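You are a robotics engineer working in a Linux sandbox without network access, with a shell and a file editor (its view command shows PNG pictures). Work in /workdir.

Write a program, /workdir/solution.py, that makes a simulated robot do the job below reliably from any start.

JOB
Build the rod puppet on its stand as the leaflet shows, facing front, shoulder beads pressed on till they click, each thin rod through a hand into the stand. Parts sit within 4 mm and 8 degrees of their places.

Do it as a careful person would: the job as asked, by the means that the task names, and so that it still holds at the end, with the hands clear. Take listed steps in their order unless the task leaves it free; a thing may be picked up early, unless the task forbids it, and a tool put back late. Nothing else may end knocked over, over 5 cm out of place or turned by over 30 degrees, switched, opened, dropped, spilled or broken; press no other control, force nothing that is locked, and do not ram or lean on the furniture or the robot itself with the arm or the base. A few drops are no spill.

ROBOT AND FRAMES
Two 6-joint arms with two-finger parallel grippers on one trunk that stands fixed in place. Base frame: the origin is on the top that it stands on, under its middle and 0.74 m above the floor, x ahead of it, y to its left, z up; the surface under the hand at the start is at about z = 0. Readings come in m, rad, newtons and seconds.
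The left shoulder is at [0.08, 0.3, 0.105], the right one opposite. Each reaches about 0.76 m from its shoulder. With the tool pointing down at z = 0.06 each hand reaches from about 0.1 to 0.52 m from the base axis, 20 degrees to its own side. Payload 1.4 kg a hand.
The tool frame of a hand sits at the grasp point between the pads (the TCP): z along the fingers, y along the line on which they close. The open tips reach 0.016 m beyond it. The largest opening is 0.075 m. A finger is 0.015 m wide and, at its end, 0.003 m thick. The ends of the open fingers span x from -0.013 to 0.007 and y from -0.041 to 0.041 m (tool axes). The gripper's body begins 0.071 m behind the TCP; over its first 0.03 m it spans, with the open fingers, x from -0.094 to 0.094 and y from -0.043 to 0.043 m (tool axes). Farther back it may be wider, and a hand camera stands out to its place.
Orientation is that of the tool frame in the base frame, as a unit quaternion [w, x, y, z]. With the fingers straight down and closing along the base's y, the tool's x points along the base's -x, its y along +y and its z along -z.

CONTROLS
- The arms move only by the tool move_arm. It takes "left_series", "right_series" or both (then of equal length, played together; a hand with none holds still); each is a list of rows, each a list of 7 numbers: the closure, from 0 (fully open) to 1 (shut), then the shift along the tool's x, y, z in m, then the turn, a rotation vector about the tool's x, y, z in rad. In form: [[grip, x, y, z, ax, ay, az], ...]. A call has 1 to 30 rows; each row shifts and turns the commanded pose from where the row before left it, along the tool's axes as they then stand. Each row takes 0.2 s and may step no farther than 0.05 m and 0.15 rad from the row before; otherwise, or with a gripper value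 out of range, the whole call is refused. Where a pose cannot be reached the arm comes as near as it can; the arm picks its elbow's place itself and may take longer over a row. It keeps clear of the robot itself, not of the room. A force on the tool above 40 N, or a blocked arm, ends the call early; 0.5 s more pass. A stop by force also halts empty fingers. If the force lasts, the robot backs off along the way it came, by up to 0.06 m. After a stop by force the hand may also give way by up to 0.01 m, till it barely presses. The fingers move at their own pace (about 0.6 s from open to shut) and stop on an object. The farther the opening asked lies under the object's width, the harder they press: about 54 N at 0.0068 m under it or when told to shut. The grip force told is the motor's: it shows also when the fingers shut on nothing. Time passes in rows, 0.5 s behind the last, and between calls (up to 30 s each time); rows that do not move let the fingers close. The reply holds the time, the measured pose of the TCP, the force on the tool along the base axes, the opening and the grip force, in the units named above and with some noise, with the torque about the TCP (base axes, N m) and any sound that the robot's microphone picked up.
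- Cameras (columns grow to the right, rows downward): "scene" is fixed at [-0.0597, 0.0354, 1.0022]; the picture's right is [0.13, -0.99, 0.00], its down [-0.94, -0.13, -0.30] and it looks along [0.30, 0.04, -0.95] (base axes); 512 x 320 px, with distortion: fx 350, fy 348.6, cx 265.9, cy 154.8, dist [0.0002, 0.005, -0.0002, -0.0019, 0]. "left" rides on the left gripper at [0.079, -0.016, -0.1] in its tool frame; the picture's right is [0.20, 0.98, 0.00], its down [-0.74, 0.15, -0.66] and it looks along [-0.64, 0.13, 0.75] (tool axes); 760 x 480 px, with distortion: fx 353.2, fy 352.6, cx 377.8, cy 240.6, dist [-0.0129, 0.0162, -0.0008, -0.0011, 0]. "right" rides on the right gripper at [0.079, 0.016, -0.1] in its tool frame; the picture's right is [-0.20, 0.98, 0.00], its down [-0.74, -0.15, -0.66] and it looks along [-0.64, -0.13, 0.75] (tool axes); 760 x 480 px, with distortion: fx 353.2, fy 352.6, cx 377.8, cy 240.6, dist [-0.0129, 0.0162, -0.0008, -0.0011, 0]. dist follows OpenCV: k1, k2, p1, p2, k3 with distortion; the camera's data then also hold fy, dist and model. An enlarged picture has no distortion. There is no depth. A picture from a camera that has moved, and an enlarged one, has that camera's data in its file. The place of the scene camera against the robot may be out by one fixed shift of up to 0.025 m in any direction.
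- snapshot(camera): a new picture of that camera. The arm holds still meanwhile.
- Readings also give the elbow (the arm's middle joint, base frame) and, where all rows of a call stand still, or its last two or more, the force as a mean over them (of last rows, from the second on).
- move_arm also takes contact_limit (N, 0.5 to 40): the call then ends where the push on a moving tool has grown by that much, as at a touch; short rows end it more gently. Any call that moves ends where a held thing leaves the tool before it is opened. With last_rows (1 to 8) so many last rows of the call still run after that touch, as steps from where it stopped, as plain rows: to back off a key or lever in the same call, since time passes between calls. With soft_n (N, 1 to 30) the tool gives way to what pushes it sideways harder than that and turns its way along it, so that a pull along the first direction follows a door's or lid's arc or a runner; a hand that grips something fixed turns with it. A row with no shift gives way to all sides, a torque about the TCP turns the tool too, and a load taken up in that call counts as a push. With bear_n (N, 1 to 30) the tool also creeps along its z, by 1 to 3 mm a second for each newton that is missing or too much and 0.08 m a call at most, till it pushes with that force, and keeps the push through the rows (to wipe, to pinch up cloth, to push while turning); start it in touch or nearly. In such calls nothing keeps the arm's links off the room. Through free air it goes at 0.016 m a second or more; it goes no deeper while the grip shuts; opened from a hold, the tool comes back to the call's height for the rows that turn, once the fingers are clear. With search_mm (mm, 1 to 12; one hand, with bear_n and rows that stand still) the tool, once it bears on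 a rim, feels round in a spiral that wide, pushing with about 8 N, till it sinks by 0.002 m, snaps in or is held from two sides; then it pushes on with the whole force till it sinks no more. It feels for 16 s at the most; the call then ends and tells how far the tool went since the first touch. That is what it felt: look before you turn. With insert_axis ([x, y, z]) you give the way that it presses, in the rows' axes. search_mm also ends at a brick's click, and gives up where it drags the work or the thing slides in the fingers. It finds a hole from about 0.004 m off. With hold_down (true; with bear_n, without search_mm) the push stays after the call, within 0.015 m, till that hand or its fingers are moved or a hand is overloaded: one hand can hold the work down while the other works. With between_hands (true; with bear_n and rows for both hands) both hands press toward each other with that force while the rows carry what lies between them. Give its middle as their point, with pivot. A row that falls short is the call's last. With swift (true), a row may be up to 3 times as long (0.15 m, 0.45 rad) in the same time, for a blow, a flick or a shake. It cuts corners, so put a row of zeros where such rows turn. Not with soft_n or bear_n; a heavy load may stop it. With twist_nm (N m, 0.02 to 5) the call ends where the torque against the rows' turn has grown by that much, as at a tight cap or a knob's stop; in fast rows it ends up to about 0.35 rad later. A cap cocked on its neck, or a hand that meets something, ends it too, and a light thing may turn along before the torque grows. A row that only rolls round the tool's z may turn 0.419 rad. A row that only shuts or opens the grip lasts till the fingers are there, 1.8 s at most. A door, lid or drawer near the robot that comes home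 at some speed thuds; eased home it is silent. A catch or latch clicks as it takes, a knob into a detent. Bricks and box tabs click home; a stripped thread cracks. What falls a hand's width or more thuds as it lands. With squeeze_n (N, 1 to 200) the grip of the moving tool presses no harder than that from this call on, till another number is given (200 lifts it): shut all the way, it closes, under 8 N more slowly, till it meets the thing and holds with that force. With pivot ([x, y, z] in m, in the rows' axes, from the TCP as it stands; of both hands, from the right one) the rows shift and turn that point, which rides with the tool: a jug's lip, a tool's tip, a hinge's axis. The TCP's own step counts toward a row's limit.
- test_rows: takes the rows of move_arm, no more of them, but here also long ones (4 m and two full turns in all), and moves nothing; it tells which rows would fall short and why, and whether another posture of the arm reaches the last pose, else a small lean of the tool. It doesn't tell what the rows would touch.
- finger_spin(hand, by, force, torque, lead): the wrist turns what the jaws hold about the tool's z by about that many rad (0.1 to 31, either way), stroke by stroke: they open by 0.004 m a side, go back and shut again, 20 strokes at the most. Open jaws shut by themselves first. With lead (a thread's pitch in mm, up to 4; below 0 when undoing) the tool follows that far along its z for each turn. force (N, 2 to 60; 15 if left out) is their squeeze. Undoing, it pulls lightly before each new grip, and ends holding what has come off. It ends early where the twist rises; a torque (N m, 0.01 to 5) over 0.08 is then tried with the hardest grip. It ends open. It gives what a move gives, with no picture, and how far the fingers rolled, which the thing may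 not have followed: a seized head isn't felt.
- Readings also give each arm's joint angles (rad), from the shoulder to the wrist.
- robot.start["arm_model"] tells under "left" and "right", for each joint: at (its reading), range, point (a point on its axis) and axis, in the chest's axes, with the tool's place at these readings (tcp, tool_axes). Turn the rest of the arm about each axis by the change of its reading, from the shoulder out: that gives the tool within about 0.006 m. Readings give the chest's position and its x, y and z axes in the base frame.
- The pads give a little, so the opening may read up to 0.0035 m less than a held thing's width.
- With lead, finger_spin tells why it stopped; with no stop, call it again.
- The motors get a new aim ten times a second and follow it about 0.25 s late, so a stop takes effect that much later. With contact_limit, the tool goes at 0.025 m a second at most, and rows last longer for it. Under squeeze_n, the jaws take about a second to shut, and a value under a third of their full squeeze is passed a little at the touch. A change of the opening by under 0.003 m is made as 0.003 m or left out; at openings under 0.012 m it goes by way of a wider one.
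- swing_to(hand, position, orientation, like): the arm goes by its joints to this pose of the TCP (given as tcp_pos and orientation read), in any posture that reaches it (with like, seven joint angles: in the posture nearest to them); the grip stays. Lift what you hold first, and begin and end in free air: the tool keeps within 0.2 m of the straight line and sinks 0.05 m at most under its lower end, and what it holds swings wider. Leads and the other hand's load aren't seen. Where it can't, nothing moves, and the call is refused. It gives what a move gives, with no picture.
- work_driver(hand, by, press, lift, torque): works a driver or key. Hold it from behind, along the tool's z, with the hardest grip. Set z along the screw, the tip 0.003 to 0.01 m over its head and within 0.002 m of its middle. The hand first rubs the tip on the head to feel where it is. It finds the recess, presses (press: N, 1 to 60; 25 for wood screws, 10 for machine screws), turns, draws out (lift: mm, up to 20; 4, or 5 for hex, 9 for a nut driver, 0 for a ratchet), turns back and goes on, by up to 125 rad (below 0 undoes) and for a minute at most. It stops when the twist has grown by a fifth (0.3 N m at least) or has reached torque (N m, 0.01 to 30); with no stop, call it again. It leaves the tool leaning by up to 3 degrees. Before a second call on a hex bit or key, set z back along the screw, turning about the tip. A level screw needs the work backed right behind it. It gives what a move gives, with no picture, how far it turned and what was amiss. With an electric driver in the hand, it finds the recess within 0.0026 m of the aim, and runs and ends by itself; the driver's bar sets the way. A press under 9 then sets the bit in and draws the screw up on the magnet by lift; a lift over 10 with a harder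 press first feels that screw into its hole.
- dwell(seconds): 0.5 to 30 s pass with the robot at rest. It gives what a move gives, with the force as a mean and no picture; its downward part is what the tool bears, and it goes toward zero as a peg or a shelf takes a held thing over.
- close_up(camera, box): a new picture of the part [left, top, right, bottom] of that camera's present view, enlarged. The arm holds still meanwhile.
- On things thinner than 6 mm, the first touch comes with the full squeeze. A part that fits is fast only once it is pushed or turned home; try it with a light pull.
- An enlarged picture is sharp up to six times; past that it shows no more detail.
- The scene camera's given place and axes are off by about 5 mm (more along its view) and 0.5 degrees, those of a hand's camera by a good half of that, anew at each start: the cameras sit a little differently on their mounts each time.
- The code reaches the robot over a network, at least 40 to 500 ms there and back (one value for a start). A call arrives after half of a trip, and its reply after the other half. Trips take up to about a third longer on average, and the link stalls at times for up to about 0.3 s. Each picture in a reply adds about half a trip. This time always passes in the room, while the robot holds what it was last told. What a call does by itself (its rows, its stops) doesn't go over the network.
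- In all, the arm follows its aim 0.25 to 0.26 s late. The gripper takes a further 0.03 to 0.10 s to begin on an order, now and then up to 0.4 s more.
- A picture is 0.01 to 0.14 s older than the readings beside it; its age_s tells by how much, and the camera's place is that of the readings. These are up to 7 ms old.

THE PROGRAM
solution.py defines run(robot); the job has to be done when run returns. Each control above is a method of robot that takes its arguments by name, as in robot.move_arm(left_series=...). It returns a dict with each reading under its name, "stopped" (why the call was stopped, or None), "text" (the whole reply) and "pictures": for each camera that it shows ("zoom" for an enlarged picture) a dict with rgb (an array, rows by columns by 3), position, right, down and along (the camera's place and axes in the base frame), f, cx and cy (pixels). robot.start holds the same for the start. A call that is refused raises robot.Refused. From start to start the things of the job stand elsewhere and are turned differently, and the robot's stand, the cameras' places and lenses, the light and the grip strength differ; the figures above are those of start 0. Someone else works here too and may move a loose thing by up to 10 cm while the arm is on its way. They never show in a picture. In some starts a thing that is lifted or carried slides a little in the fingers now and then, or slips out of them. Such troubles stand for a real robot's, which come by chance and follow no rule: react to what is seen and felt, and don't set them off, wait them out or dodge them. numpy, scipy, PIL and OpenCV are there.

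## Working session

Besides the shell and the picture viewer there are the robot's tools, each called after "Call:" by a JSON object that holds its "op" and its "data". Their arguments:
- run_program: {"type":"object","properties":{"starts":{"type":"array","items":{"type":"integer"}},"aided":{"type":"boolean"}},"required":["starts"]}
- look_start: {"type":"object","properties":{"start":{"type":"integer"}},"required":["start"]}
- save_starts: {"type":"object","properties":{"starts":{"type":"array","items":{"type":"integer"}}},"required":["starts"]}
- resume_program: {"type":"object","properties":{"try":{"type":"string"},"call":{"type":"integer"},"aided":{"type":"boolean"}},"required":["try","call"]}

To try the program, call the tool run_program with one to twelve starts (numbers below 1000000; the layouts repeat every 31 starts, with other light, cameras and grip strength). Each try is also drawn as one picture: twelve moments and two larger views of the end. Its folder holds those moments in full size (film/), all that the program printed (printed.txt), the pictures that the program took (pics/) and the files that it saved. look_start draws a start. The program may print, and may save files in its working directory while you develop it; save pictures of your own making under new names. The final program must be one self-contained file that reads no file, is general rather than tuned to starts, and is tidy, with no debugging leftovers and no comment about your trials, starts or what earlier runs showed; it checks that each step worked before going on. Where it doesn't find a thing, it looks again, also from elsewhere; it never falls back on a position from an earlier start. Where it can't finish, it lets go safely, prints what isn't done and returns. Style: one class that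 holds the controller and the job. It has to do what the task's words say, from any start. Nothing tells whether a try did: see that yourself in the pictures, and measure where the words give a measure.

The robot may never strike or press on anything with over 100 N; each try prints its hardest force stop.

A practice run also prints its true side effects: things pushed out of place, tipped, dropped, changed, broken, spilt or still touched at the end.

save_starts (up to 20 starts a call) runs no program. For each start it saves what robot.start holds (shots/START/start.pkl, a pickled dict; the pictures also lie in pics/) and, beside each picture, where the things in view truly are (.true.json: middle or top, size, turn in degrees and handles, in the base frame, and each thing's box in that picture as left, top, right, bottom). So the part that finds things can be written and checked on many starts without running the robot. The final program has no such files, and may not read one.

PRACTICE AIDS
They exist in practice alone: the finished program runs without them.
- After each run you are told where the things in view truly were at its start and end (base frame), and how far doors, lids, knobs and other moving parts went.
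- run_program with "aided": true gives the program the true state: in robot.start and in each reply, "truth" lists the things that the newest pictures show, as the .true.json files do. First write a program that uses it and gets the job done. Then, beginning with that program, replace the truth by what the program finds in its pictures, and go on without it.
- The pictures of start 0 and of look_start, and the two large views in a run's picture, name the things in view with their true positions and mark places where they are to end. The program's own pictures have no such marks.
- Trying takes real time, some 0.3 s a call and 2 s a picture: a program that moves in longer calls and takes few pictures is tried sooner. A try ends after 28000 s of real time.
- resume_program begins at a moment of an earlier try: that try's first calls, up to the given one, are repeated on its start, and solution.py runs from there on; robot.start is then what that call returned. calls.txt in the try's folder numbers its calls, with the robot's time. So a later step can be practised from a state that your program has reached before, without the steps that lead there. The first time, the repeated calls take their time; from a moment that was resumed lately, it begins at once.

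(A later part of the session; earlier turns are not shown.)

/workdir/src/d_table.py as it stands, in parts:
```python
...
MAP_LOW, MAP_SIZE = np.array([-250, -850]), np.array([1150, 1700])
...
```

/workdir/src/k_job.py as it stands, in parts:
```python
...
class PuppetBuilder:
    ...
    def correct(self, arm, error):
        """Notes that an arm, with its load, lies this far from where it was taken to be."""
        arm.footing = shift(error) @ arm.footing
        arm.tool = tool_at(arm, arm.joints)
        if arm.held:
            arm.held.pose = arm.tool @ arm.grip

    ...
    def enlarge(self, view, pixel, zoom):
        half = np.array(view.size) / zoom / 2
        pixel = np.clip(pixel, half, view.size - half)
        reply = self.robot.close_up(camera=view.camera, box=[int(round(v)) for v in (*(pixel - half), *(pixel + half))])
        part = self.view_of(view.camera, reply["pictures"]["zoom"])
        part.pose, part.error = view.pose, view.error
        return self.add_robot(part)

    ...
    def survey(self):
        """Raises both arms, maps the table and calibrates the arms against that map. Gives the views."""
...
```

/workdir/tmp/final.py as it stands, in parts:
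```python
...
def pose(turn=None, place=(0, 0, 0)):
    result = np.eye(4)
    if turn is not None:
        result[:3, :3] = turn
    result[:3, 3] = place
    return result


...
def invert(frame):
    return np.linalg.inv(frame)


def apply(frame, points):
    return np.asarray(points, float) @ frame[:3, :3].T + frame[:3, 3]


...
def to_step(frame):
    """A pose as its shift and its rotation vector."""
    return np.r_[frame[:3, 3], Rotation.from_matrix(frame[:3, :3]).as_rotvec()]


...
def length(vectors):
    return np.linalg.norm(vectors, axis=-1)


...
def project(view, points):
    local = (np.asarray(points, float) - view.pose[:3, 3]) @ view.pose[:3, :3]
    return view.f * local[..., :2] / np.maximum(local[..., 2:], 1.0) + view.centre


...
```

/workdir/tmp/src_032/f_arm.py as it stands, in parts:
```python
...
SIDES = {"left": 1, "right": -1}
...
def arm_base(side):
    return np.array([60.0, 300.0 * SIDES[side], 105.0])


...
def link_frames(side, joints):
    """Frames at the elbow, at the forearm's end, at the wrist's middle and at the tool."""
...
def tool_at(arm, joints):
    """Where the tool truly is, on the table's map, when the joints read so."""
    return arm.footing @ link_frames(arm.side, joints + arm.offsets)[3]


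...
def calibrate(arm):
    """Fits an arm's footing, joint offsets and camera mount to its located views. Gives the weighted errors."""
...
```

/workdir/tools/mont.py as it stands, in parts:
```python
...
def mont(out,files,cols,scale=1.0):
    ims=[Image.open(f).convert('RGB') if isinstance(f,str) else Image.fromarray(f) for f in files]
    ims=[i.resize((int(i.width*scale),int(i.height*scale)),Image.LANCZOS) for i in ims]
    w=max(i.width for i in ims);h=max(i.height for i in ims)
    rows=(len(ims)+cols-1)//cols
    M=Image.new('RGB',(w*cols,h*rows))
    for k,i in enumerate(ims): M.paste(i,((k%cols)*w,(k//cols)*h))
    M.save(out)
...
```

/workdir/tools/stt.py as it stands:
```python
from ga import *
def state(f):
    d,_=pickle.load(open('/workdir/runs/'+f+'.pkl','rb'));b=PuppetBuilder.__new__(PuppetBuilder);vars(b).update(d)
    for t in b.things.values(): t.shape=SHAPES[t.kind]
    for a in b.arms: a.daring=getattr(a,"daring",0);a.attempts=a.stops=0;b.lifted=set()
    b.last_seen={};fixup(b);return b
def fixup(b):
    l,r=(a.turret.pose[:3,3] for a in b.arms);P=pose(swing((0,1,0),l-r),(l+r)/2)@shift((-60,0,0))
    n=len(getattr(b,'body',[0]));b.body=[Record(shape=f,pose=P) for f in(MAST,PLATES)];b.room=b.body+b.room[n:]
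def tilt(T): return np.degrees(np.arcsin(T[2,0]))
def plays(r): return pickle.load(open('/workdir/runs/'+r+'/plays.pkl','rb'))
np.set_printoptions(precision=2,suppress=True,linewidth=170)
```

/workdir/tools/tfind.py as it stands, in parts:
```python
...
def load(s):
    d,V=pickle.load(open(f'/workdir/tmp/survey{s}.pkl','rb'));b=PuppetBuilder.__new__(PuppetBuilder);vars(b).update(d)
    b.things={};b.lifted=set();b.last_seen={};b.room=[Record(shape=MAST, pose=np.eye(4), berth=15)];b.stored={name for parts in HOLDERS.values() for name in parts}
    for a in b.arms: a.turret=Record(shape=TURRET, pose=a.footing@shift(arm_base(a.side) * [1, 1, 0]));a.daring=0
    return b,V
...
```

```bash
cd /workdir && sed -n '/STEP a blue arm/,+16p' runs/035_start60/log.txt | cut -c1-200; sed -n '298,345p' runs/035_start60/log.txt | cut -c1-200; sed -n '/    def pick/,/    def carry/p' src/k_job.py | head -130; ls runs/035_start60/ov | grep -i bead | head -12
```

```text
 337  631 === STEP a blue arm cpu 104
 341  638 plan blue arm right tilt 0 w15 cost 10.1 at(215 -403 72)  turn blue arm -131
 346  650   fit r blue arm s80/260 d(-0.1 0.4 -0.2) r(-0.0 -0.1 -0.5)
 350  655   fit r blue arm s79/260 d(0.0 -0.2 -0.2) r(0.1 -0.2 0.2)
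 352  659 SETBACK pick Missing the blue arm is not between the fingers
 352  659 RECOVER Missing the blue arm is not between the fingers
 352  659 FORGET blue arm
 366  669   fit s blue arm s71/147 d(0.1 0.1 -0.4) r(-1.0 -3.7 2.4)
 366  669   fit s blue arm s5/53 d(0.2 -0.0 0.4) r(0.1 0.2 -0.0)
 366  669   fit s blue arm s71/147 d(0.1 0.1 -0.4) r(-1.0 -3.7 2.4)
 366  669 find arm holder True ('0.62', '(220 -370 0)')
 366  669 plan blue arm right tilt 0 w15 cost 9.8 at(217 -412 72)  turn blue arm -131
 371  683   fit r blue arm s78/260 d(-2.1 8.9 -0.1) r(0.4 -0.4 -0.6)
 375  689   fit r blue arm s77/260 d(-0.1 0.4 -0.2) r(-0.0 -0.0 0.1)
 379  695 SETBACK pick Missing the blue arm is not between the fingers
 379  695 RECOVER Missing the blue arm is not between the fingers
 379  695 FORGET blue arm
 482  856 === STEP a first bead cpu 144
 488  870 plan first bead right tilt -24 w14 cost 5.2 at(266 -628 0)  
 493  876   fit r bead s91/96 d(-0.2 -6.3 0.9) r(0.0 -0.0 -0.0)
 498  883   fit r bead s82/95 d(0.2 4.3 -0.4) r(0.0 -0.0 -0.0)
 502  889 SETBACK pick Missing the bead is not between the fingers
 502  889 RECOVER Missing the bead is not between the fingers
 502  889 FORGET bead
 515  898 find first bead True ('0.60', '(265 -630 0)')
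 515  898 plan first bead right tilt -24 w14 cost 5.3 at(265 -630 0)  
 520  906   fit r bead s86/96 d(-0.4 0.0 -0.0) r(0.0 0.0 -0.0)
 526  914   fit r bead s85/95 d(0.6 0.6 -0.0) r(0.0 0.0 -0.0)
 530  920 SETBACK pick Missing the bead is not between the fingers
 530  920 RECOVER Missing the bead is not between the fingers
 530  920 FORGET bead
 543  929 find first bead True ('0.58', '(264 -631 0)')
 543  929 plan first bead right tilt -24 w14 cost 5.3 at(264 -631 0)  
 548  937   fit r bead s85/95 d(-0.2 0.0 -0.0) r(0.0 0.0 0.0)
 553  943   fit r bead s86/95 d(0.4 -0.3 -0.0) r(0.0 -0.0 -0.0)
 555  947 SETBACK pick Missing the bead is not between the fingers
 555  947 RECOVER Missing the bead is not between the fingers
 555  947 FORGET bead
 568  956 find first bead True ('0.58', '(264 -631 0)')
 568  956 plan first bead right tilt -24 w14 cost 5.3 at(264 -631 0)  
 573  964   fit r bead s85/94 d(0.0 -0.3 -0.0) r(0.0 0.0 0.0)
 578  970   fit r bead s86/95 d(0.0 -0.1 -0.0) r(0.0 -0.0 -0.0)
 582  976 SETBACK pick Missing the bead is not between the fingers
 582  976 RECOVER Missing the bead is not between the fingers
 582  976 FORGET bead
 595  986 find first bead True ('0.54', '(264 -632 0)')
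 595  986 plan first bead right tilt -24 w14 cost 5.3 at(264 -632 0)  
 600  994   fit r bead s85/95 d(-0.1 -0.3 -0.1) r(0.0 0.0 -0.0)
 605 1000   fit r bead s84/96 d(0.1 0.3 -0.1) r(0.0 -0.0 -0.0)
 609 1006 SETBACK pick Missing the bead is not between the fingers
 609 1006 RECOVER Missing the bead is not between the fingers
 609 1006 FORGET bead
 622 1016 find first bead True ('0.59', '(265 -632 0)')
 622 1016 plan first bead right tilt -24 w14 cost 5.3 at(265 -632 0)  
 627 1024   fit r bead s86/95 d(-0.1 0.2 -0.1) r(0.0 0.0 -0.0)
 632 1030   fit r bead s84/95 d(0.2 0.3 -0.1) r(0.0 -0.0 -0.0)
 634 1034 SETBACK pick Missing the bead is not between the fingers
 634 1034 RECOVER Missing the bead is not between the fingers
 634 1034 FORGET bead
 647 1043 find first bead False ('0.09', '(322 -717 -0)')
 651 1052 explore 1 [('right', True), ('right', 0)]
 651 1052 find first bead False ('0.11', '(448 153 0)')
 655 1061 explore 1 [('left', True), ('left', 0)]
 655 1061 find first bead False ('0.07', '(309 -668 0)')
 658 1071 explore 0 [('left', True)]
    def pick(self, plan):
        """Closes a hand on a part."""
        thing, arm, tool = self.things[plan.name], plan.arm, plan.grip.tool
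        thing.pose, pads = plan.start, apply(tool, PAD)
        arm.width = plan.grip.width
        self.open_to(arm, opening_for(arm, arm.width))
        self.travel(arm, joints_for(arm, shift(approach_height(thing.kind) * UP) @ thing.pose @ tool))
        self.inspect(arm, thing, pads, 2.5)
        self.creep(arm, shift(0.7 * approach_height(thing.kind) * UP) @ thing.pose @ tool, (2, 2.5, 3))
        self.glide(arm, shift(8 * UP) @ thing.pose @ tool, 3)
        self.inspect(arm, thing, pads, 1)
        if not self.creep(arm, thing.pose @ tool, (1.1, 1.1, 2, 2.5, 3)):
            arm.shunned.append(arm.joints)
            raise Setback(f"the {arm.side} hand does not get to the {plan.name}")
        self.open_to(arm, 0)
        if not max(arm.width - 7, 2) < arm.opening < arm.width + 5:
            raise Missing(thing, "is not between the fingers")
        grip = invert(arm.tool) @ thing.pose @ shift(pads)
        squared = swing(grip[:3, 2], grip[:3, 2] * [1, 0, 1]) @ grip[:3, :3]
        arm.held, arm.attempts = thing, 0
        arm.grip = arm.first_grip = pose(squared, grip[:3, 3] * [1, 0, 1]) @ shift(-pads)

    def lift(self, arm, name):
        """Lifts the part just taken. If its holder has jammed on it and comes along, both go down again."""
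        low, height, stored = arm.tool, approach_height(arm.held.kind), name in self.stored
        self.stored, self.lifted, self.clicked = self.stored - {name}, self.lifted | {name}, False
        for rise in (12, 24, height):
            self.glide(arm, shift(rise * UP) @ low, learning=0)
        self.check_grip(arm)
        if stored and self.holder_follows(arm, name):
            self.glide(arm, low, 3, 0)
            self.stored.add(name)
            self.let_go(arm, height)
            raise Setback(f"the {name} sticks in its holder")

    def holder_follows(self, arm, name):
        """Whether the held part's holder is seen to hang from it rather than to rest on the table.

        The rod holder lies outside the view of a hand that holds a rod."""
        holder, slot, merits = self.things[HOLDER_OF[name]], self.slot_of(name), []
        views = [self.view_load(arm) if name in POSTS else self.view_from("scene", middle_of(holder), 150)]
        for rise, tip in ((np.zeros(3), 0.05), ((arm.held.pose - slot)[:3, 3], 3)):
            seen = thing_at(holder.kind, shift(rise) @ holder.pose, doubt_of(2, (tip, tip, 3), invert(holder.pose) @ slot))
            fit([seen], views, self.around(holder))
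            merits.append(seen.support * colour_match(seen, views, self.around(holder)))
        return seen.shown > 80 and merits[1] > max(merits[0] + 0.15, 0.37)

    def check_grip(self, arm):
        if arm.opening < max(arm.width - 12, 2):
            thing, arm.held = arm.held, None
            raise Missing(thing, "has slipped out of the fingers")

    def fit_held(self, arm, views, slide, partners=()):
        """Fits the held thing, and those it is to meet, to the views, allowing that it has slid in the fingers."""
        thing, movers, pads = arm.held, [*partners, arm.held], invert(arm.grip) @ shift(PAD)
        thing.pose = arm.tool @ pose(arm.first_grip[:3, :3], PAD) @ shift(-pads[:3, 3])
        priors, results, shown = [(mover.pose, mover.doubt) for mover in movers], [], 1
        for slip, swivel, price in ((0, 1.5, 0), (3, 6, 0.05), (8, 15, 0.1)):
            for mover, prior in zip(movers, priors):
                mover.pose, mover.doubt = prior
            thing.doubt = (doubt_of((slide + slip, slide, slide + slip), (0.7, swivel, 0.7), pads)
                           + doubt_of(0, (0, 0, 3 + swivel)))
            fit(movers, views, self.around())
            shown = max(shown, thing.shown)
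            thing.support *= min(1.4 * thing.shown / shown, 1)
            results.append((thing.support - price, slip, [dict(vars(mover)) for mover in movers]))
            if results[-1][0] > (0.45 if slip else 0.75):
                break
        _, slid, states = max(results, key=lambda result: result[0])
        for mover, state in zip(movers, states):
            vars(mover).update(state)
        if thing.support < 0.2:
            raise Setback(f"the {thing.kind} is not seen in the hand")
        if slid:
            arm.first_grip = invert(arm.tool) @ thing.pose

    def look_at_load(self, arm):
        self.check_grip(arm)
        self.fit_held(arm, [self.view_load(arm)], 1.5)
        arm.grip = invert(arm.tool) @ arm.held.pose

    def view_load(self, arm):
        return self.view_from(arm.side, apply(arm.tool, PAD) - 15 * UP, 60)

    def carry(self, arm, frame, height, pace=5.0, learning=0.3):
0493_bead.jpg
0498_bead.jpg
0520_bead.jpg
0526_bead.jpg
0548_bead.jpg
0553_bead.jpg
0573_bead.jpg
0578_bead.jpg
0600_bead.jpg
0605_bead.jpg
0627_bead.jpg
0632_bead.jpg
```

```bash
cd /workdir && cat > tools/t60.py <<'E'
from stt import *
ims=[]
for f in ('035_start60/state_a_main_rod','035_start60/state_a_first_bead','035_start22/state_a_first_bead'):
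    d,_=pickle.load(open('/workdir/runs/'+f+'.pkl','rb'));b=Record(**d)
    c=b.chart;im=np.where(c==0,0,128+c*1500).clip(0,255).astype(np.uint8);im=cv2.cvtColor(im,cv2.COLOR_GRAY2RGB)
    for a,col in zip(b.arms,((255,0,0),(0,255,0))):
        print(f,a.side,len(a.sightings),a.calibration.round(1))
        print('   ',[(len(s.pixels),round(float(np.median(length(project(s,s.places)-s.pixels))),2)) for s in a.sightings[:9]])
        print('   resid',[(s.pose-tool_at(a,s.joints)@a.mount)[:3,3].round(1).tolist() for s in a.sightings[:9]+a.sightings[9:][-6:]])
        for s in a.sightings:
            for p in s.places: cv2.circle(im,tuple((p[:2]-MAP_LOW)[::-1].astype(int).tolist()),3,col,-1)
    for n,t in b.things.items(): cv2.circle(im,tuple((t.pose[:2,3]-MAP_LOW)[::-1].astype(int).tolist()),12,(255,255,0),3)
    ims.append(cv2.resize(im[::-1,::-1],None,fx=.45,fy=.45,interpolation=cv2.INTER_AREA))
mont('/workdir/tmp/m.jpg',ims,2)
E
OPENBLAS_NUM_THREADS=1 python tools/t60.py; sed -n '/^def calibrate/,/^def [a-z_]*(/p' src/f_arm.py; grep -n extend_map src/*.py
```

```text
035_start60/state_a_main_rod left 7 [ 2.2  0.3 -1.1  0.2 -0.1  0.1  0.2 -0.1  0.2  0.6  0.5  0.6 -0.1 18.2  1.1 -0.2 -0.  -0.1]
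    [(118, 0.15), (247, 0.03), (206, 0.13), (234, 0.15), (225, 0.23), (218, 0.24), (114, 0.18)]
   resid [[-1.6, 1.3, 1.0], [-1.2, 0.4, -0.5], [-0.9, 0.6, 0.3], [-1.2, 1.7, -1.4], [0.0, 2.9, -2.0], [0.6, 3.2, -1.0], [0.2, -0.0, 0.4]]
035_start60/state_a_main_rod right 10 [ 2.6  0.9 -1.8 -0.  -1.1  0.   0.  -0.1  0.4  0.2  0.4 -0.3  0.  29.6  1.1 -0.8  0.4  1.1]
    [(195, 0.04), (140, 0.26), (108, 0.16), (182, 0.29), (188, 0.31), (201, 0.29), (72, 0.28), (248, 0.37), (65, 0.39)]
   resid [[-0.2, 0.7, 0.6], [1.4, 0.2, 1.6], [-0.2, -1.0, 2.0], [-0.8, -0.9, 0.2], [2.2, -1.9, -0.3], [1.6, -2.5, 0.6], [1.1, -0.1, 1.1], [0.6, 0.1, 0.3], [2.0, 0.8, 0.4], [-0.0, 0.3, 0.1]]
035_start60/state_a_first_bead left 10 [ 2.3  0.3 -1.4  0.3  0.   0.   0.1 -0.2  0.1  0.7  0.5  0.4 -0.2 23.7  1.2 -0.1 -0.5 -0. ]
    [(118, 0.15), (247, 0.03), (206, 0.13), (234, 0.15), (225, 0.23), (218, 0.24), (114, 0.18), (35, 0.15), (36, 0.17)]
   resid [[-0.9, 0.1, 0.9], [-0.4, -0.5, -0.4], [-0.4, -0.4, 0.1], [-0.6, 0.4, -1.1], [0.5, 1.3, -1.9], [0.9, 1.3, -1.1], [0.6, -1.1, 0.1], [0.3, -0.0, 1.2], [0.2, 0.4, 0.9], [-0.2, 0.2, 1.4]]
035_start60/state_a_first_bead right 28 [ 2.6  0.9 -2.  -0.2 -0.9  0.   0.  -0.   0.2  0.4  0.4 -0.3  0.  41.1  3.  -0.4  0.4  1.3]
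    [(195, 0.04), (140, 0.26), (108, 0.16), (182, 0.29), (188, 0.31), (201, 0.29), (72, 0.28), (248, 0.37), (65, 0.39)]
   resid [[0.0, 1.0, -2.0], [1.0, 0.8, -1.9], [0.2, 1.1, -0.9], [-0.5, 1.1, -2.2], [1.8, 0.4, -2.5], [0.8, 0.0, -2.0], [0.4, 1.4, -2.8], [-0.7, 1.4, -1.7], [-0.2, 1.2, -3.6], [1.2, 1.2, -0.4], [1.4, 1.7, -0.5], [0.2, 1.5, -1.3], [0.4, 1.3, -0.3], [0.5, 0.9, 0.6], [-0.2, 0.7, 1.6]]
035_start22/state_a_first_bead left 7 [ 2.1 -0.8 -0.7  0.1 -0.9  0.1  0.3  0.3 -0.   1.  -0.8  1.4 -0.2  2.1  0.7 -0.5 -0.3  1.4]
    [(180, 0.14), (231, 0.09), (239, 0.15), (137, 0.18), (186, 0.13), (181, 0.15), (194, 0.22)]
   resid [[-2.5, 1.6, 3.1], [-2.0, 0.7, 1.7], [-2.1, 1.0, 1.5], [-1.2, 0.6, 2.1], [-1.8, 0.9, 2.2], [-0.5, 1.9, 1.6], [-1.0, 1.7, 1.6]]
035_start22/state_a_first_bead right 14 [ 2.  -1.  -1.   0.  -0.7 -0.  -0.   0.3 -0.2  0.6  0.2 -0.3  0.2  1.   0.6 -0.8  0.1 -1.2]
    [(134, 0.12), (121, 0.21), (110, 0.04), (182, 0.16), (167, 0.18), (186, 0.21), (59, 0.21), (53, 0.24), (32, 0.19)]
   resid [[-2.1, -0.8, -0.1], [-1.4, -0.1, 0.5], [-1.7, -0.3, 1.0], [-2.5, -0.7, 0.1], [-1.1, -0.8, 0.3], [-1.1, -0.5, 0.0], [-0.6, -0.7, 0.6], [-1.1, -0.1, 0.3], [-0.8, -0.6, 1.2], [-0.4, -0.8, 0.7], [-1.3, -0.7, 0.2], [-1.7, -0.5, -0.1], [-1.3, -0.2, -0.0], [-2.2, 0.4, -0.5]]
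def calibrate(arm):
    """Fits an arm's footing, joint offsets and camera mount to its located views. Gives the weighted errors."""
    spread = np.r_[15, 15, 4, np.full(3, 0.02), np.full(6, 0.05), np.full(3, arm.mount_spread), np.full(3, 0.006)]
    joints, unseen, weights = (np.array(column) for column in zip(*(
        (s.joints, invert(s.pose), np.linalg.cholesky(np.linalg.inv(s.doubt + doubt_of(0.4, 0.12))).T)
        for s in arm.sightings)))

    def errors(values):
        arm.calibration, actual, foot = values, values * spread, shift(arm_base(arm.side) * [1, 1, 0])
        arm.footing = foot @ from_step(actual[:6]) @ invert(foot)
        arm.offsets, arm.mount = actual[6:12], arm.given_mount @ from_step(actual[12:])
        gaps = unseen @ tool_at(arm, joints) @ arm.mount
        gaps = np.c_[gaps[:, :3, 3], Rotation.from_matrix(gaps[:, :3, :3]).as_rotvec()]
        return np.r_[(weights @ gaps[..., None]).ravel(), values]

    return errors(least_squares(errors, arm.calibration, loss="soft_l1", f_scale=2, ftol=1e-4).x)


def find_fingertips(views, mount, opening):
src/d_table.py:51:def extend_map(chart, view, steepness):
src/k_job.py:300:            extend_map(self.chart, tile, 0.3)
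src/k_job.py:315:            extend_map(self.chart, tile, 0.3)
src/k_job.py:323:                extend_map(self.chart, view, 0.6)
src/k_job.py:469:            extend_map(self.chart, view, 0.6)
```

View /workdir/tmp/m.jpg

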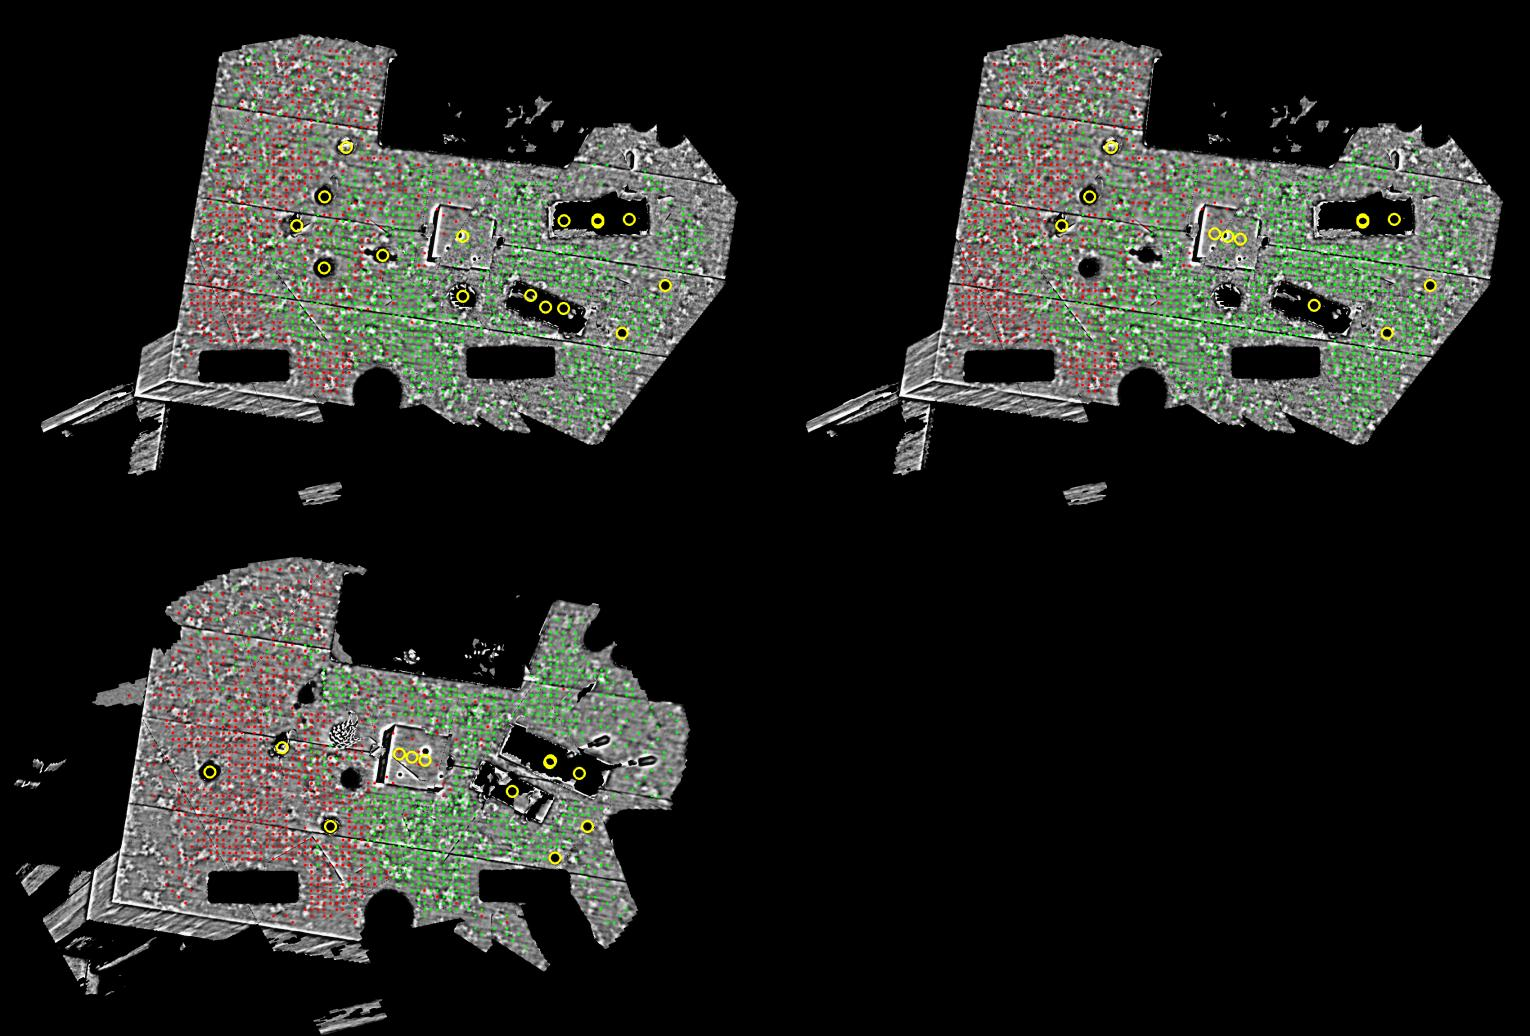

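```bash
cd /workdir && sed -n '/^def find_fingertips/,$p' src/f_arm.py; cat > tools/rsv.py <<'E'
"replays a dev run's survey"
from stt import *
import json,sys
def picture(f):
    d=json.load(open(f[:-4]+'.json'));d['rgb']=cv2.imread(f)[...,::-1].copy();return d
def builder(run):
    R='/workdir/runs/'+run;d,_=pickle.load(open(R+'/state_a_main_rod.pkl','rb'))
    F=sorted(glob.glob(R+'/pics/*.png'),key=lambda f:int(f.split('/')[-1].split('_')[0]));P=plays(run)
    start={'pictures':{c:picture(R+'/pics/000_%s.png'%c) for c in('left','right','scene')},'text':''}
    for s in SIDES:
        T=link_frames(s,[p for p in P if p['side']==s][0]['q0'])[3];x,y,z,w=Rotation.from_matrix(T[:3,:3]).as_quat()
        start.update({s+'_orientation':[w,x,y,z],s+'_tcp_pos':T[:3,3]/1000,s+'_opening':.0752})
    Q=F[3:]
    def serve(camera,box=None):
        f=Q.pop(0);return {'pictures':{f[:-4].split('_')[-1]:picture(f)}}
    b=PuppetBuilder(Record(start=start,snapshot=serve,close_up=serve))
    def sweep(arm,c):
        p=P.pop(0)
        while np.abs(p['P'][-1]-c[-1]).max()>.05: p=P.pop(0)
        arm.joints=p['q'];b.correct(arm,np.zeros(3))
    def scan():
        Q.pop(0);V=[]
        while Q[0].endswith('zoom.png'): V.append(b.enlarge(b.scene,np.array([100,100]),3))
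        return V
    b.sweep,b.regain,b.scan_table=sweep,lambda *a:0,scan
    for a in b.arms: a.raw=a.given_mount
    return b
def show(b):
    for a in b.arms:
        print('  ',a.side,len(a.sightings),'tips',to_step(invert(a.raw)@a.given_mount)[:3].round(1),'cal',a.calibration.round(1),'cost %.0f'%(calibrate(a)**2).sum())
    l,r=(apply(a.footing,arm_base(a.side)) for a in b.arms);print('   base gap %.1f'%length(l-r))
if __name__=='__main__':
  for run in sys.argv[1:]:
    b=builder(run);g=b.scene.pose;t=time.time();b.survey();print(run,'scene',(b.scene.pose-g)[2,3].round(1),1000*Rotation.from_matrix(b.scene.pose[:3,:3]@g[:3,:3].T).as_rotvec(),'%.0fs'%(time.time()-t));show(b)
E
export OPENBLAS_NUM_THREADS=1; (python tools/rsv.py 035_start60 031_start93 > tmp/a.txt 2>&1 & python tools/rsv.py 035_start22 027_start66 > tmp/b.txt 2>&1; wait); cat tmp/a.txt tmp/b.txt
cat > tools/t61.py <<'E'
from stt import *
for f in sorted(glob.glob('/workdir/runs/0[23][189]_start*/state_a_crown.pkl')):
    try: d,_=pickle.load(open(f,'rb'))
    except Exception as e: continue
    print(f.split('/')[3],*[('%.1f'%a.mount_spread,a.calibration[12:].round(1).tolist()) for a in d['arms']],'%.1f'%length(np.subtract(*(apply(a.footing,arm_base(a.side)) for a in d['arms']))))
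E
python tools/t61.py 2>&1 | tail -30
```

```text
def find_fingertips(views, mount, opening):
    """The camera's mount, shifted so that the open fingers' tips lie where its views show them, or None."""
    view = Record(**{**vars(views[0]), "pose": mount})
    tips = np.array([(FINGERTIP + [0, opening / 2, 0]) * [1, side, 1] for side in (-1, 1)])
    found = []
    for tip in tips:
        ahead = unit(project(view, tip) - project(view, tip - 10 * UP))
        steps = np.arange(-40, 40, 0.25)
        grid = project(view, tip) + steps[:, None, None] * ahead + steps[:, None] * ahead[::-1] * [1, -1]
        redness = np.percentile([sample(v.rgb, grid).astype(float) @ [1, 0, -1] for v in views], 75, axis=0)
        blobs = ndimage.label(redness < (np.percentile(redness[:40], 8) + np.median(redness[-100:])) / 2)[0]
        rows, columns = np.nonzero(blobs == 1 + np.bincount(blobs[0], minlength=2)[1:].argmax())
        if not len(rows):
            return None
        found.append(grid[rows.max(), int(round(columns[rows > rows.max() - 10].mean()))])

    def errors(offset):
        view.pose = shift(offset) @ mount
        return (project(view, tips) - found).ravel()

    result = least_squares(errors, np.zeros(3))
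    return shift(result.x) @ mount if np.abs(result.fun).max() < 2.5 and length(result.x) < 14 else None
035_start60 scene -5.1 [-1.83  2.78  0.  ] 10s
   left 7 tips [ 0.7  0.5 -5.7] cal [ 2.2  0.3 -1.   0.2 -0.1  0.1  0.2 -0.1  0.3  0.5  0.5  0.6 -0.1 19.   1.1 -0.2 -0.  -0.2] cost 500
   right 7 tips [ 5.  -1.4 -3.4] cal [ 2.4  0.8 -1.8 -0.  -1.  -0.  -0.   0.1  0.3  0.2  0.4 -0.4  0.  22.4  1.1 -0.8  0.3  1.2] cost 666
   base gap 591.1
031_start93 scene 4.3 [8.8  0.97 0.  ] 13s
   left 7 tips [-0.2 -0.4 -2.1] cal [ 1.2 -0.2 -0.5  0.  -0.8 -0.  -0.   0.3 -0.3  0.4  0.   1.4 -0.1  0.1 -0.  -0.8 -0.3  1.3] cost 40
   right 7 tips [-1.6  0.3  1.4] cal [ 0.9 -0.5 -0.1 -0.3 -0.9 -0.2 -0.4  0.2 -0.1 -0.   1.3 -0.6  0.2  0.2  0.  -0.8  0.7 -1.2] cost 41
   base gap 604.5
035_start22 scene 7.9 [ 7.34 -2.8   0.  ] 10s
   left 7 tips [-0.4 -0.2 -3.3] cal [ 2.2 -1.  -0.6  0.1 -0.9  0.1  0.3  0.3 -0.1  0.9 -0.9  1.4 -0.2  1.7  0.7 -0.5 -0.3  1.3] cost 89
   right 7 tips [-0.5  0.6  6.6] cal [ 2.1 -1.3 -0.5 -0.3 -0.8 -0.  -0.1  0.2 -0.1  0.5  0.3 -0.3  0.2  0.9  0.4 -1.2  0.3 -1.4] cost 60
   base gap 604.3
027_start66 scene 5.0 [-3.42  4.55  0.  ] 13s
   left 7 tips [ 1.4 -2.8 -2.7] cal [-0.7 -0.4  0.2  0.2 -0.4  0.1  0.2  0.2 -0.5  0.  -0.  -0.4 -0.1 -0.3 -0.2  0.1 -0.2  1.3] cost 46
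   right 7 tips [-3.   0.3 -2. ] cal [ 0.4 -1.1 -0.2 -0.1 -0.4 -0.  -0.   0.2 -0.4  1.2  0.1  0.4  0.1  0.9  0.3  0.9  0.2 -0.4] cost 77
   base gap 609.8
021_start42 ('0.1', [0.2, -4.8, -2.6, -0.4, -0.1, -0.4]) ('0.1', [0.2, 0.8, 0.6, 0.8, 0.4, -1.2]) 610.1
028_start1 ('0.1', [0.1, -0.4, -1.0, -0.4, -0.7, -1.0]) ('0.1', [-0.0, -0.4, -0.6, -0.1, 0.1, -0.2]) 608.5
028_start10 ('0.1', [-0.1, 0.2, 0.1, -0.1, -0.1, 1.2]) ('0.1', [-0.1, -2.9, -0.6, -0.9, 0.5, -0.2]) 600.6
028_start11 ('0.1', [0.1, -1.2, -1.5, -0.2, -0.6, -1.3]) ('0.1', [0.1, -0.4, -0.1, 0.1, 0.5, -0.5]) 605.5
028_start4 ('0.1', [0.0, -0.1, -0.3, 0.2, -0.2, -0.4]) ('0.1', [-0.0, -0.4, -1.5, 0.4, -0.1, -0.9]) 607.1
028_start5 ('0.1', [0.1, -1.2, -0.8, 0.0, -0.2, 0.3]) ('0.1', [0.0, -2.0, -0.8, -0.1, 0.5, -0.6]) 605.9
028_start7 ('0.1', [-0.3, 0.6, 2.0, 0.7, -0.4, 1.4]) ('0.1', [-0.1, -1.4, -1.6, 0.4, 0.4, -0.1]) 613.3
029_start104 ('0.1', [0.0, 0.0, 0.1, 0.8, 0.0, -0.5]) ('0.1', [-0.1, -1.8, -0.1, -0.9, 0.6, 0.3]) 606.3
029_start127 ('0.1', [0.0, -0.3, -0.1, 0.8, -0.4, -0.4]) ('0.1', [0.1, -0.5, 0.0, -0.5, 0.6, -1.3]) 603.3
029_start177 ('0.1', [-0.1, 1.1, 0.3, 1.6, -0.4, -0.1]) ('0.1', [-0.0, -3.0, 0.8, 0.6, -0.1, -0.8]) 604.0
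029_start50 ('0.1', [0.0, -0.6, -0.2, -1.0, -0.6, -0.3]) ('0.1', [0.1, 0.1, 1.2, -0.4, 0.5, -0.2]) 603.0
029_start55 ('0.1', [0.2, -1.9, -0.8, 0.8, -0.1, -0.6]) ('0.1', [0.0, -0.6, -0.9, 0.5, 0.5, -0.9]) 597.9
029_start72 ('0.1', [-0.1, -0.5, -0.1, -0.7, -0.3, 0.5]) ('0.1', [0.0, -0.3, 0.9, -0.8, 0.2, 0.1]) 597.2
029_start74 ('0.1', [0.1, -0.8, -1.1, 0.7, 0.1, -0.1]) ('0.1', [0.1, -0.3, 0.3, 0.6, 0.2, -0.9]) 608.6
029_start75 ('0.1', [-0.1, -0.0, 1.1, 0.8, 0.3, 0.7]) ('0.1', [-0.0, -2.9, -0.6, -0.4, 0.7, -0.7]) 599.2
029_start79 ('0.1', [-0.1, 0.2, 2.9, 0.3, -0.5, -0.7]) ('0.1', [-0.0, -1.9, -0.5, -1.7, 0.3, 0.0]) 601.6
029_start82 ('0.1', [0.1, -1.4, 0.0, -0.4, 0.0, -0.5]) ('0.1', [0.0, -0.5, -0.1, -1.2, 0.7, -0.2]) 601.9
029_start97 ('0.1', [0.0, -1.3, -0.8, -0.3, 0.1, 1.8]) ('0.1', [-0.2, -1.0, -1.8, 0.4, 0.4, 0.8]) 607.6
029_start99 ('0.1', [-0.1, -0.1, 0.3, -0.1, -0.4, 0.6]) ('0.1', [-0.1, -0.8, -0.4, 0.2, -0.1, -0.1]) 603.0
031_start100 ('0.1', [-0.1, -1.0, -0.1, -0.1, -0.1, 1.4]) ('0.1', [0.0, -0.8, -0.4, 0.5, 0.3, -1.0]) 609.1
031_start101 ('0.1', [0.0, -1.2, -1.2, 0.3, -0.4, 0.6]) ('0.1', [-0.0, -2.4, -2.3, -0.1, 0.2, -2.4]) 603.3
031_start105 ('0.1', [0.0, -3.5, -1.9, -0.4, 0.1, 2.2]) ('0.1', [-0.1, -0.3, -0.4, 0.4, 0.2, 0.6]) 601.8
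031_start106 ('0.1', [-0.1, -1.2, 0.2, -0.3, -0.1, 1.3]) ('0.1', [-0.0, -0.7, -1.0, 0.0, 0.5, -0.3]) 598.8
031_start118 ('0.1', [-0.1, 0.1, 0.2, -0.9, -0.5, 0.5]) ('0.1', [0.0, -1.5, -2.0, -0.7, 0.9, -1.1]) 605.8
031_start138 ('0.1', [0.2, -0.5, -0.2, 0.3, 0.0, -1.3]) ('0.1', [0.1, -0.4, -0.6, 1.1, 0.4, -1.8]) 602.6
031_start150 ('0.1', [-0.1, 0.5, 0.6, 1.1, -0.3, 0.5]) ('0.1', [0.1, -0.4, -0.1, 0.3, 0.3, -0.4]) 611.0
031_start80 ('0.1', [-0.0, -0.6, -0.4, -0.5, -0.1, 1.0]) ('0.1', [-0.0, -0.6, 0.2, 0.1, 0.3, 0.1]) 599.6
031_start93 ('0.1', [-0.1, -0.6, -0.3, -0.4, -0.1, 1.4]) ('0.1', [-0.0, -1.7, -1.3, -0.5, 0.5, -1.3]) 602.6
031_start94 ('0.1', [-0.1, -0.2, -0.2, -0.8, -0.6, 1.2]) ('0.1', [-0.0, -1.0, -1.9, -1.0, 0.5, -0.5]) 602.9
031_start95 ('0.1', [0.1, -1.7, -1.8, 0.0, -0.3, 0.1]) ('0.1', [0.2, -0.5, 1.7, 1.0, 0.7, -1.3]) 607.4
```

```bash
cd /workdir && cat > tools/t62.py <<'E'
from rsv import *
steep=float(sys.argv[1])
_e=G['extend_map'];G['extend_map']=lambda c,v,s:_e(c,v,steep if s==.3 else s)
_l=PuppetBuilder.level_scene
def lv(b):
    print(' before',[[(len(s.pixels),round(float(np.median(length(project(s,s.places)-s.pixels))),2)) for s in a.sightings] for a in b.arms])
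    for i in range(int(sys.argv[2])):
        g=b.scene.pose;_l(b);print(' step',(b.scene.pose-g)[2,3].round(1),1000*Rotation.from_matrix(b.scene.pose[:3,:3]@g[:3,:3].T).as_rotvec(),[int((calibrate(a)**2).sum()) for a in b.arms if a.sightings])
    print(' after',[[(len(s.pixels),round(float(np.median(length(project(s,s.places)-s.pixels))),2)) for s in a.sightings] for a in b.arms])
PuppetBuilder.level_scene=lv
for run in sys.argv[3:]:
    print(run,steep);b=builder(run);b.survey();show(b)
E
export OPENBLAS_NUM_THREADS=1; (python tools/t62.py 0.3 3 035_start60 035_start22 > tmp/a.txt 2>&1 & python tools/t62.py 0.2 3 035_start60 035_start22 > tmp/b.txt 2>&1; wait); cat tmp/a.txt tmp/b.txt
```

```text
035_start60 0.3
 before [[(59, 0.28), (71, 0.4)], []]
 step -5.1 [-1.83  2.78  0.  ] [4]
 step -0.8 [-0.06 -0.   -0.  ] [4]
 step -0.1 [-0.01 -0.   -0.  ] [4]
 after [[(59, 0.22), (71, 0.2)], []]
   left 7 tips [ 0.7  0.5 -5.7] cal [ 2.1  0.4 -1.   0.2 -0.   0.1  0.2 -0.2  0.3  0.5  0.5  0.6 -0.1 20.1  1.1 -0.2 -0.  -0.1] cost 543
   right 7 tips [ 5.  -1.4 -3.4] cal [ 2.3  1.  -1.6 -0.  -1.1 -0.  -0.1  0.1  0.3  0.1  0.4 -0.5  0.  18.8  1.2 -0.8  0.2  1.2] cost 533
   base gap 591.3
035_start22 0.3
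 before [[(83, 0.44), (93, 0.5), (47, 0.41), (23, 0.16)], []]
 step 7.9 [ 7.34 -2.8   0.  ] [21]
 step 0.4 [ 0.03  0.01 -0.  ] [21]
 step 0.0 [0. 0. 0.] [21]
 after [[(83, 0.23), (93, 0.21), (47, 0.16), (23, 0.14)], []]
   left 7 tips [-0.4 -0.2 -3.3] cal [ 2.3 -1.  -0.5  0.1 -1.   0.1  0.3  0.4 -0.   0.9 -0.9  1.4 -0.2  1.1  0.6 -0.5 -0.3  1.3] cost 80
   right 7 tips [-0.5  0.6  6.6] cal [ 2.2 -1.5 -0.5 -0.1 -0.9 -0.  -0.1  0.3 -0.1  0.6  0.3 -0.3  0.2  0.5  0.3 -1.1  0.3 -1.4] cost 53
   base gap 605.6
035_start60 0.2
 before [[(195, 0.5), (91, 0.41), (111, 0.37), (141, 0.4), (115, 0.45), (103, 0.55), (88, 0.37)], [(46, 0.51), (48, 0.5), (29, 0.47), (49, 0.49), (54, 0.46), (84, 0.37), (28, 0.47)]]
 step 7.8 [-0.9   3.25 -0.  ] [58, 66]
 step 0.0 [ 0.    0.03 -0.  ] [59, 66]
 step 0.0 [0. 0. 0.] [59, 66]
 after [[(195, 0.24), (91, 0.19), (111, 0.21), (141, 0.22), (115, 0.22), (103, 0.28), (88, 0.24)], [(46, 0.25), (48, 0.3), (29, 0.41), (49, 0.26), (54, 0.3), (84, 0.26), (28, 0.24)]]
   left 7 tips [ 0.7  0.5 -5.7] cal [ 3.2 -1.8 -0.1  0.1  0.   0.1  0.2  0.1 -0.3  0.9  0.5  0.5 -0.1  0.5  0.2 -0.  -0.3  0.3] cost 59
   right 7 tips [ 5.  -1.4 -3.4] cal [ 3.4 -2.1 -0.7 -0.1 -0.7  0.   0.   0.3 -0.6  0.7  0.4 -0.3 -0.  -0.2 -0.2 -0.7  0.7  0.7] cost 78
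   base gap 603.0
035_start22 0.2
 before [[(143, 0.64), (78, 0.6), (150, 0.72), (145, 1.02), (75, 0.62), (86, 1.04), (92, 0.34)], [(39, 0.34), (49, 0.49), (30, 0.37), (42, 0.52), (37, 0.53), (67, 0.59), (18, 0.38)]]
 step 10.0 [ 7.25 -2.75 -0.  ] [64, 64]
 step 0.6 [-0.02  0.07  0.  ] [62, 65]
 step 0.0 [ 0.  0. -0.] [62, 65]
 after [[(143, 0.27), (78, 0.2), (150, 0.19), (145, 0.17), (75, 0.2), (86, 0.23), (92, 0.19)], [(39, 0.2), (49, 0.34), (30, 0.28), (42, 0.26), (37, 0.26), (67, 0.21), (18, 0.17)]]
   left 7 tips [-0.4 -0.2 -3.3] cal [ 2.6 -1.5 -0.1  0.1 -1.1  0.1  0.3  0.4 -0.1  1.  -0.9  1.4 -0.1  0.1  0.1 -0.5 -0.4  1.4] cost 69
   right 7 tips [-0.5  0.6  6.6] cal [ 2.4 -2.  -0.2 -0.2 -0.8 -0.  -0.1  0.3 -0.2  0.6  0.3 -0.3  0.1 -0.1 -0.1 -1.   0.2 -1.2] cost 67
   base gap 607.4
```

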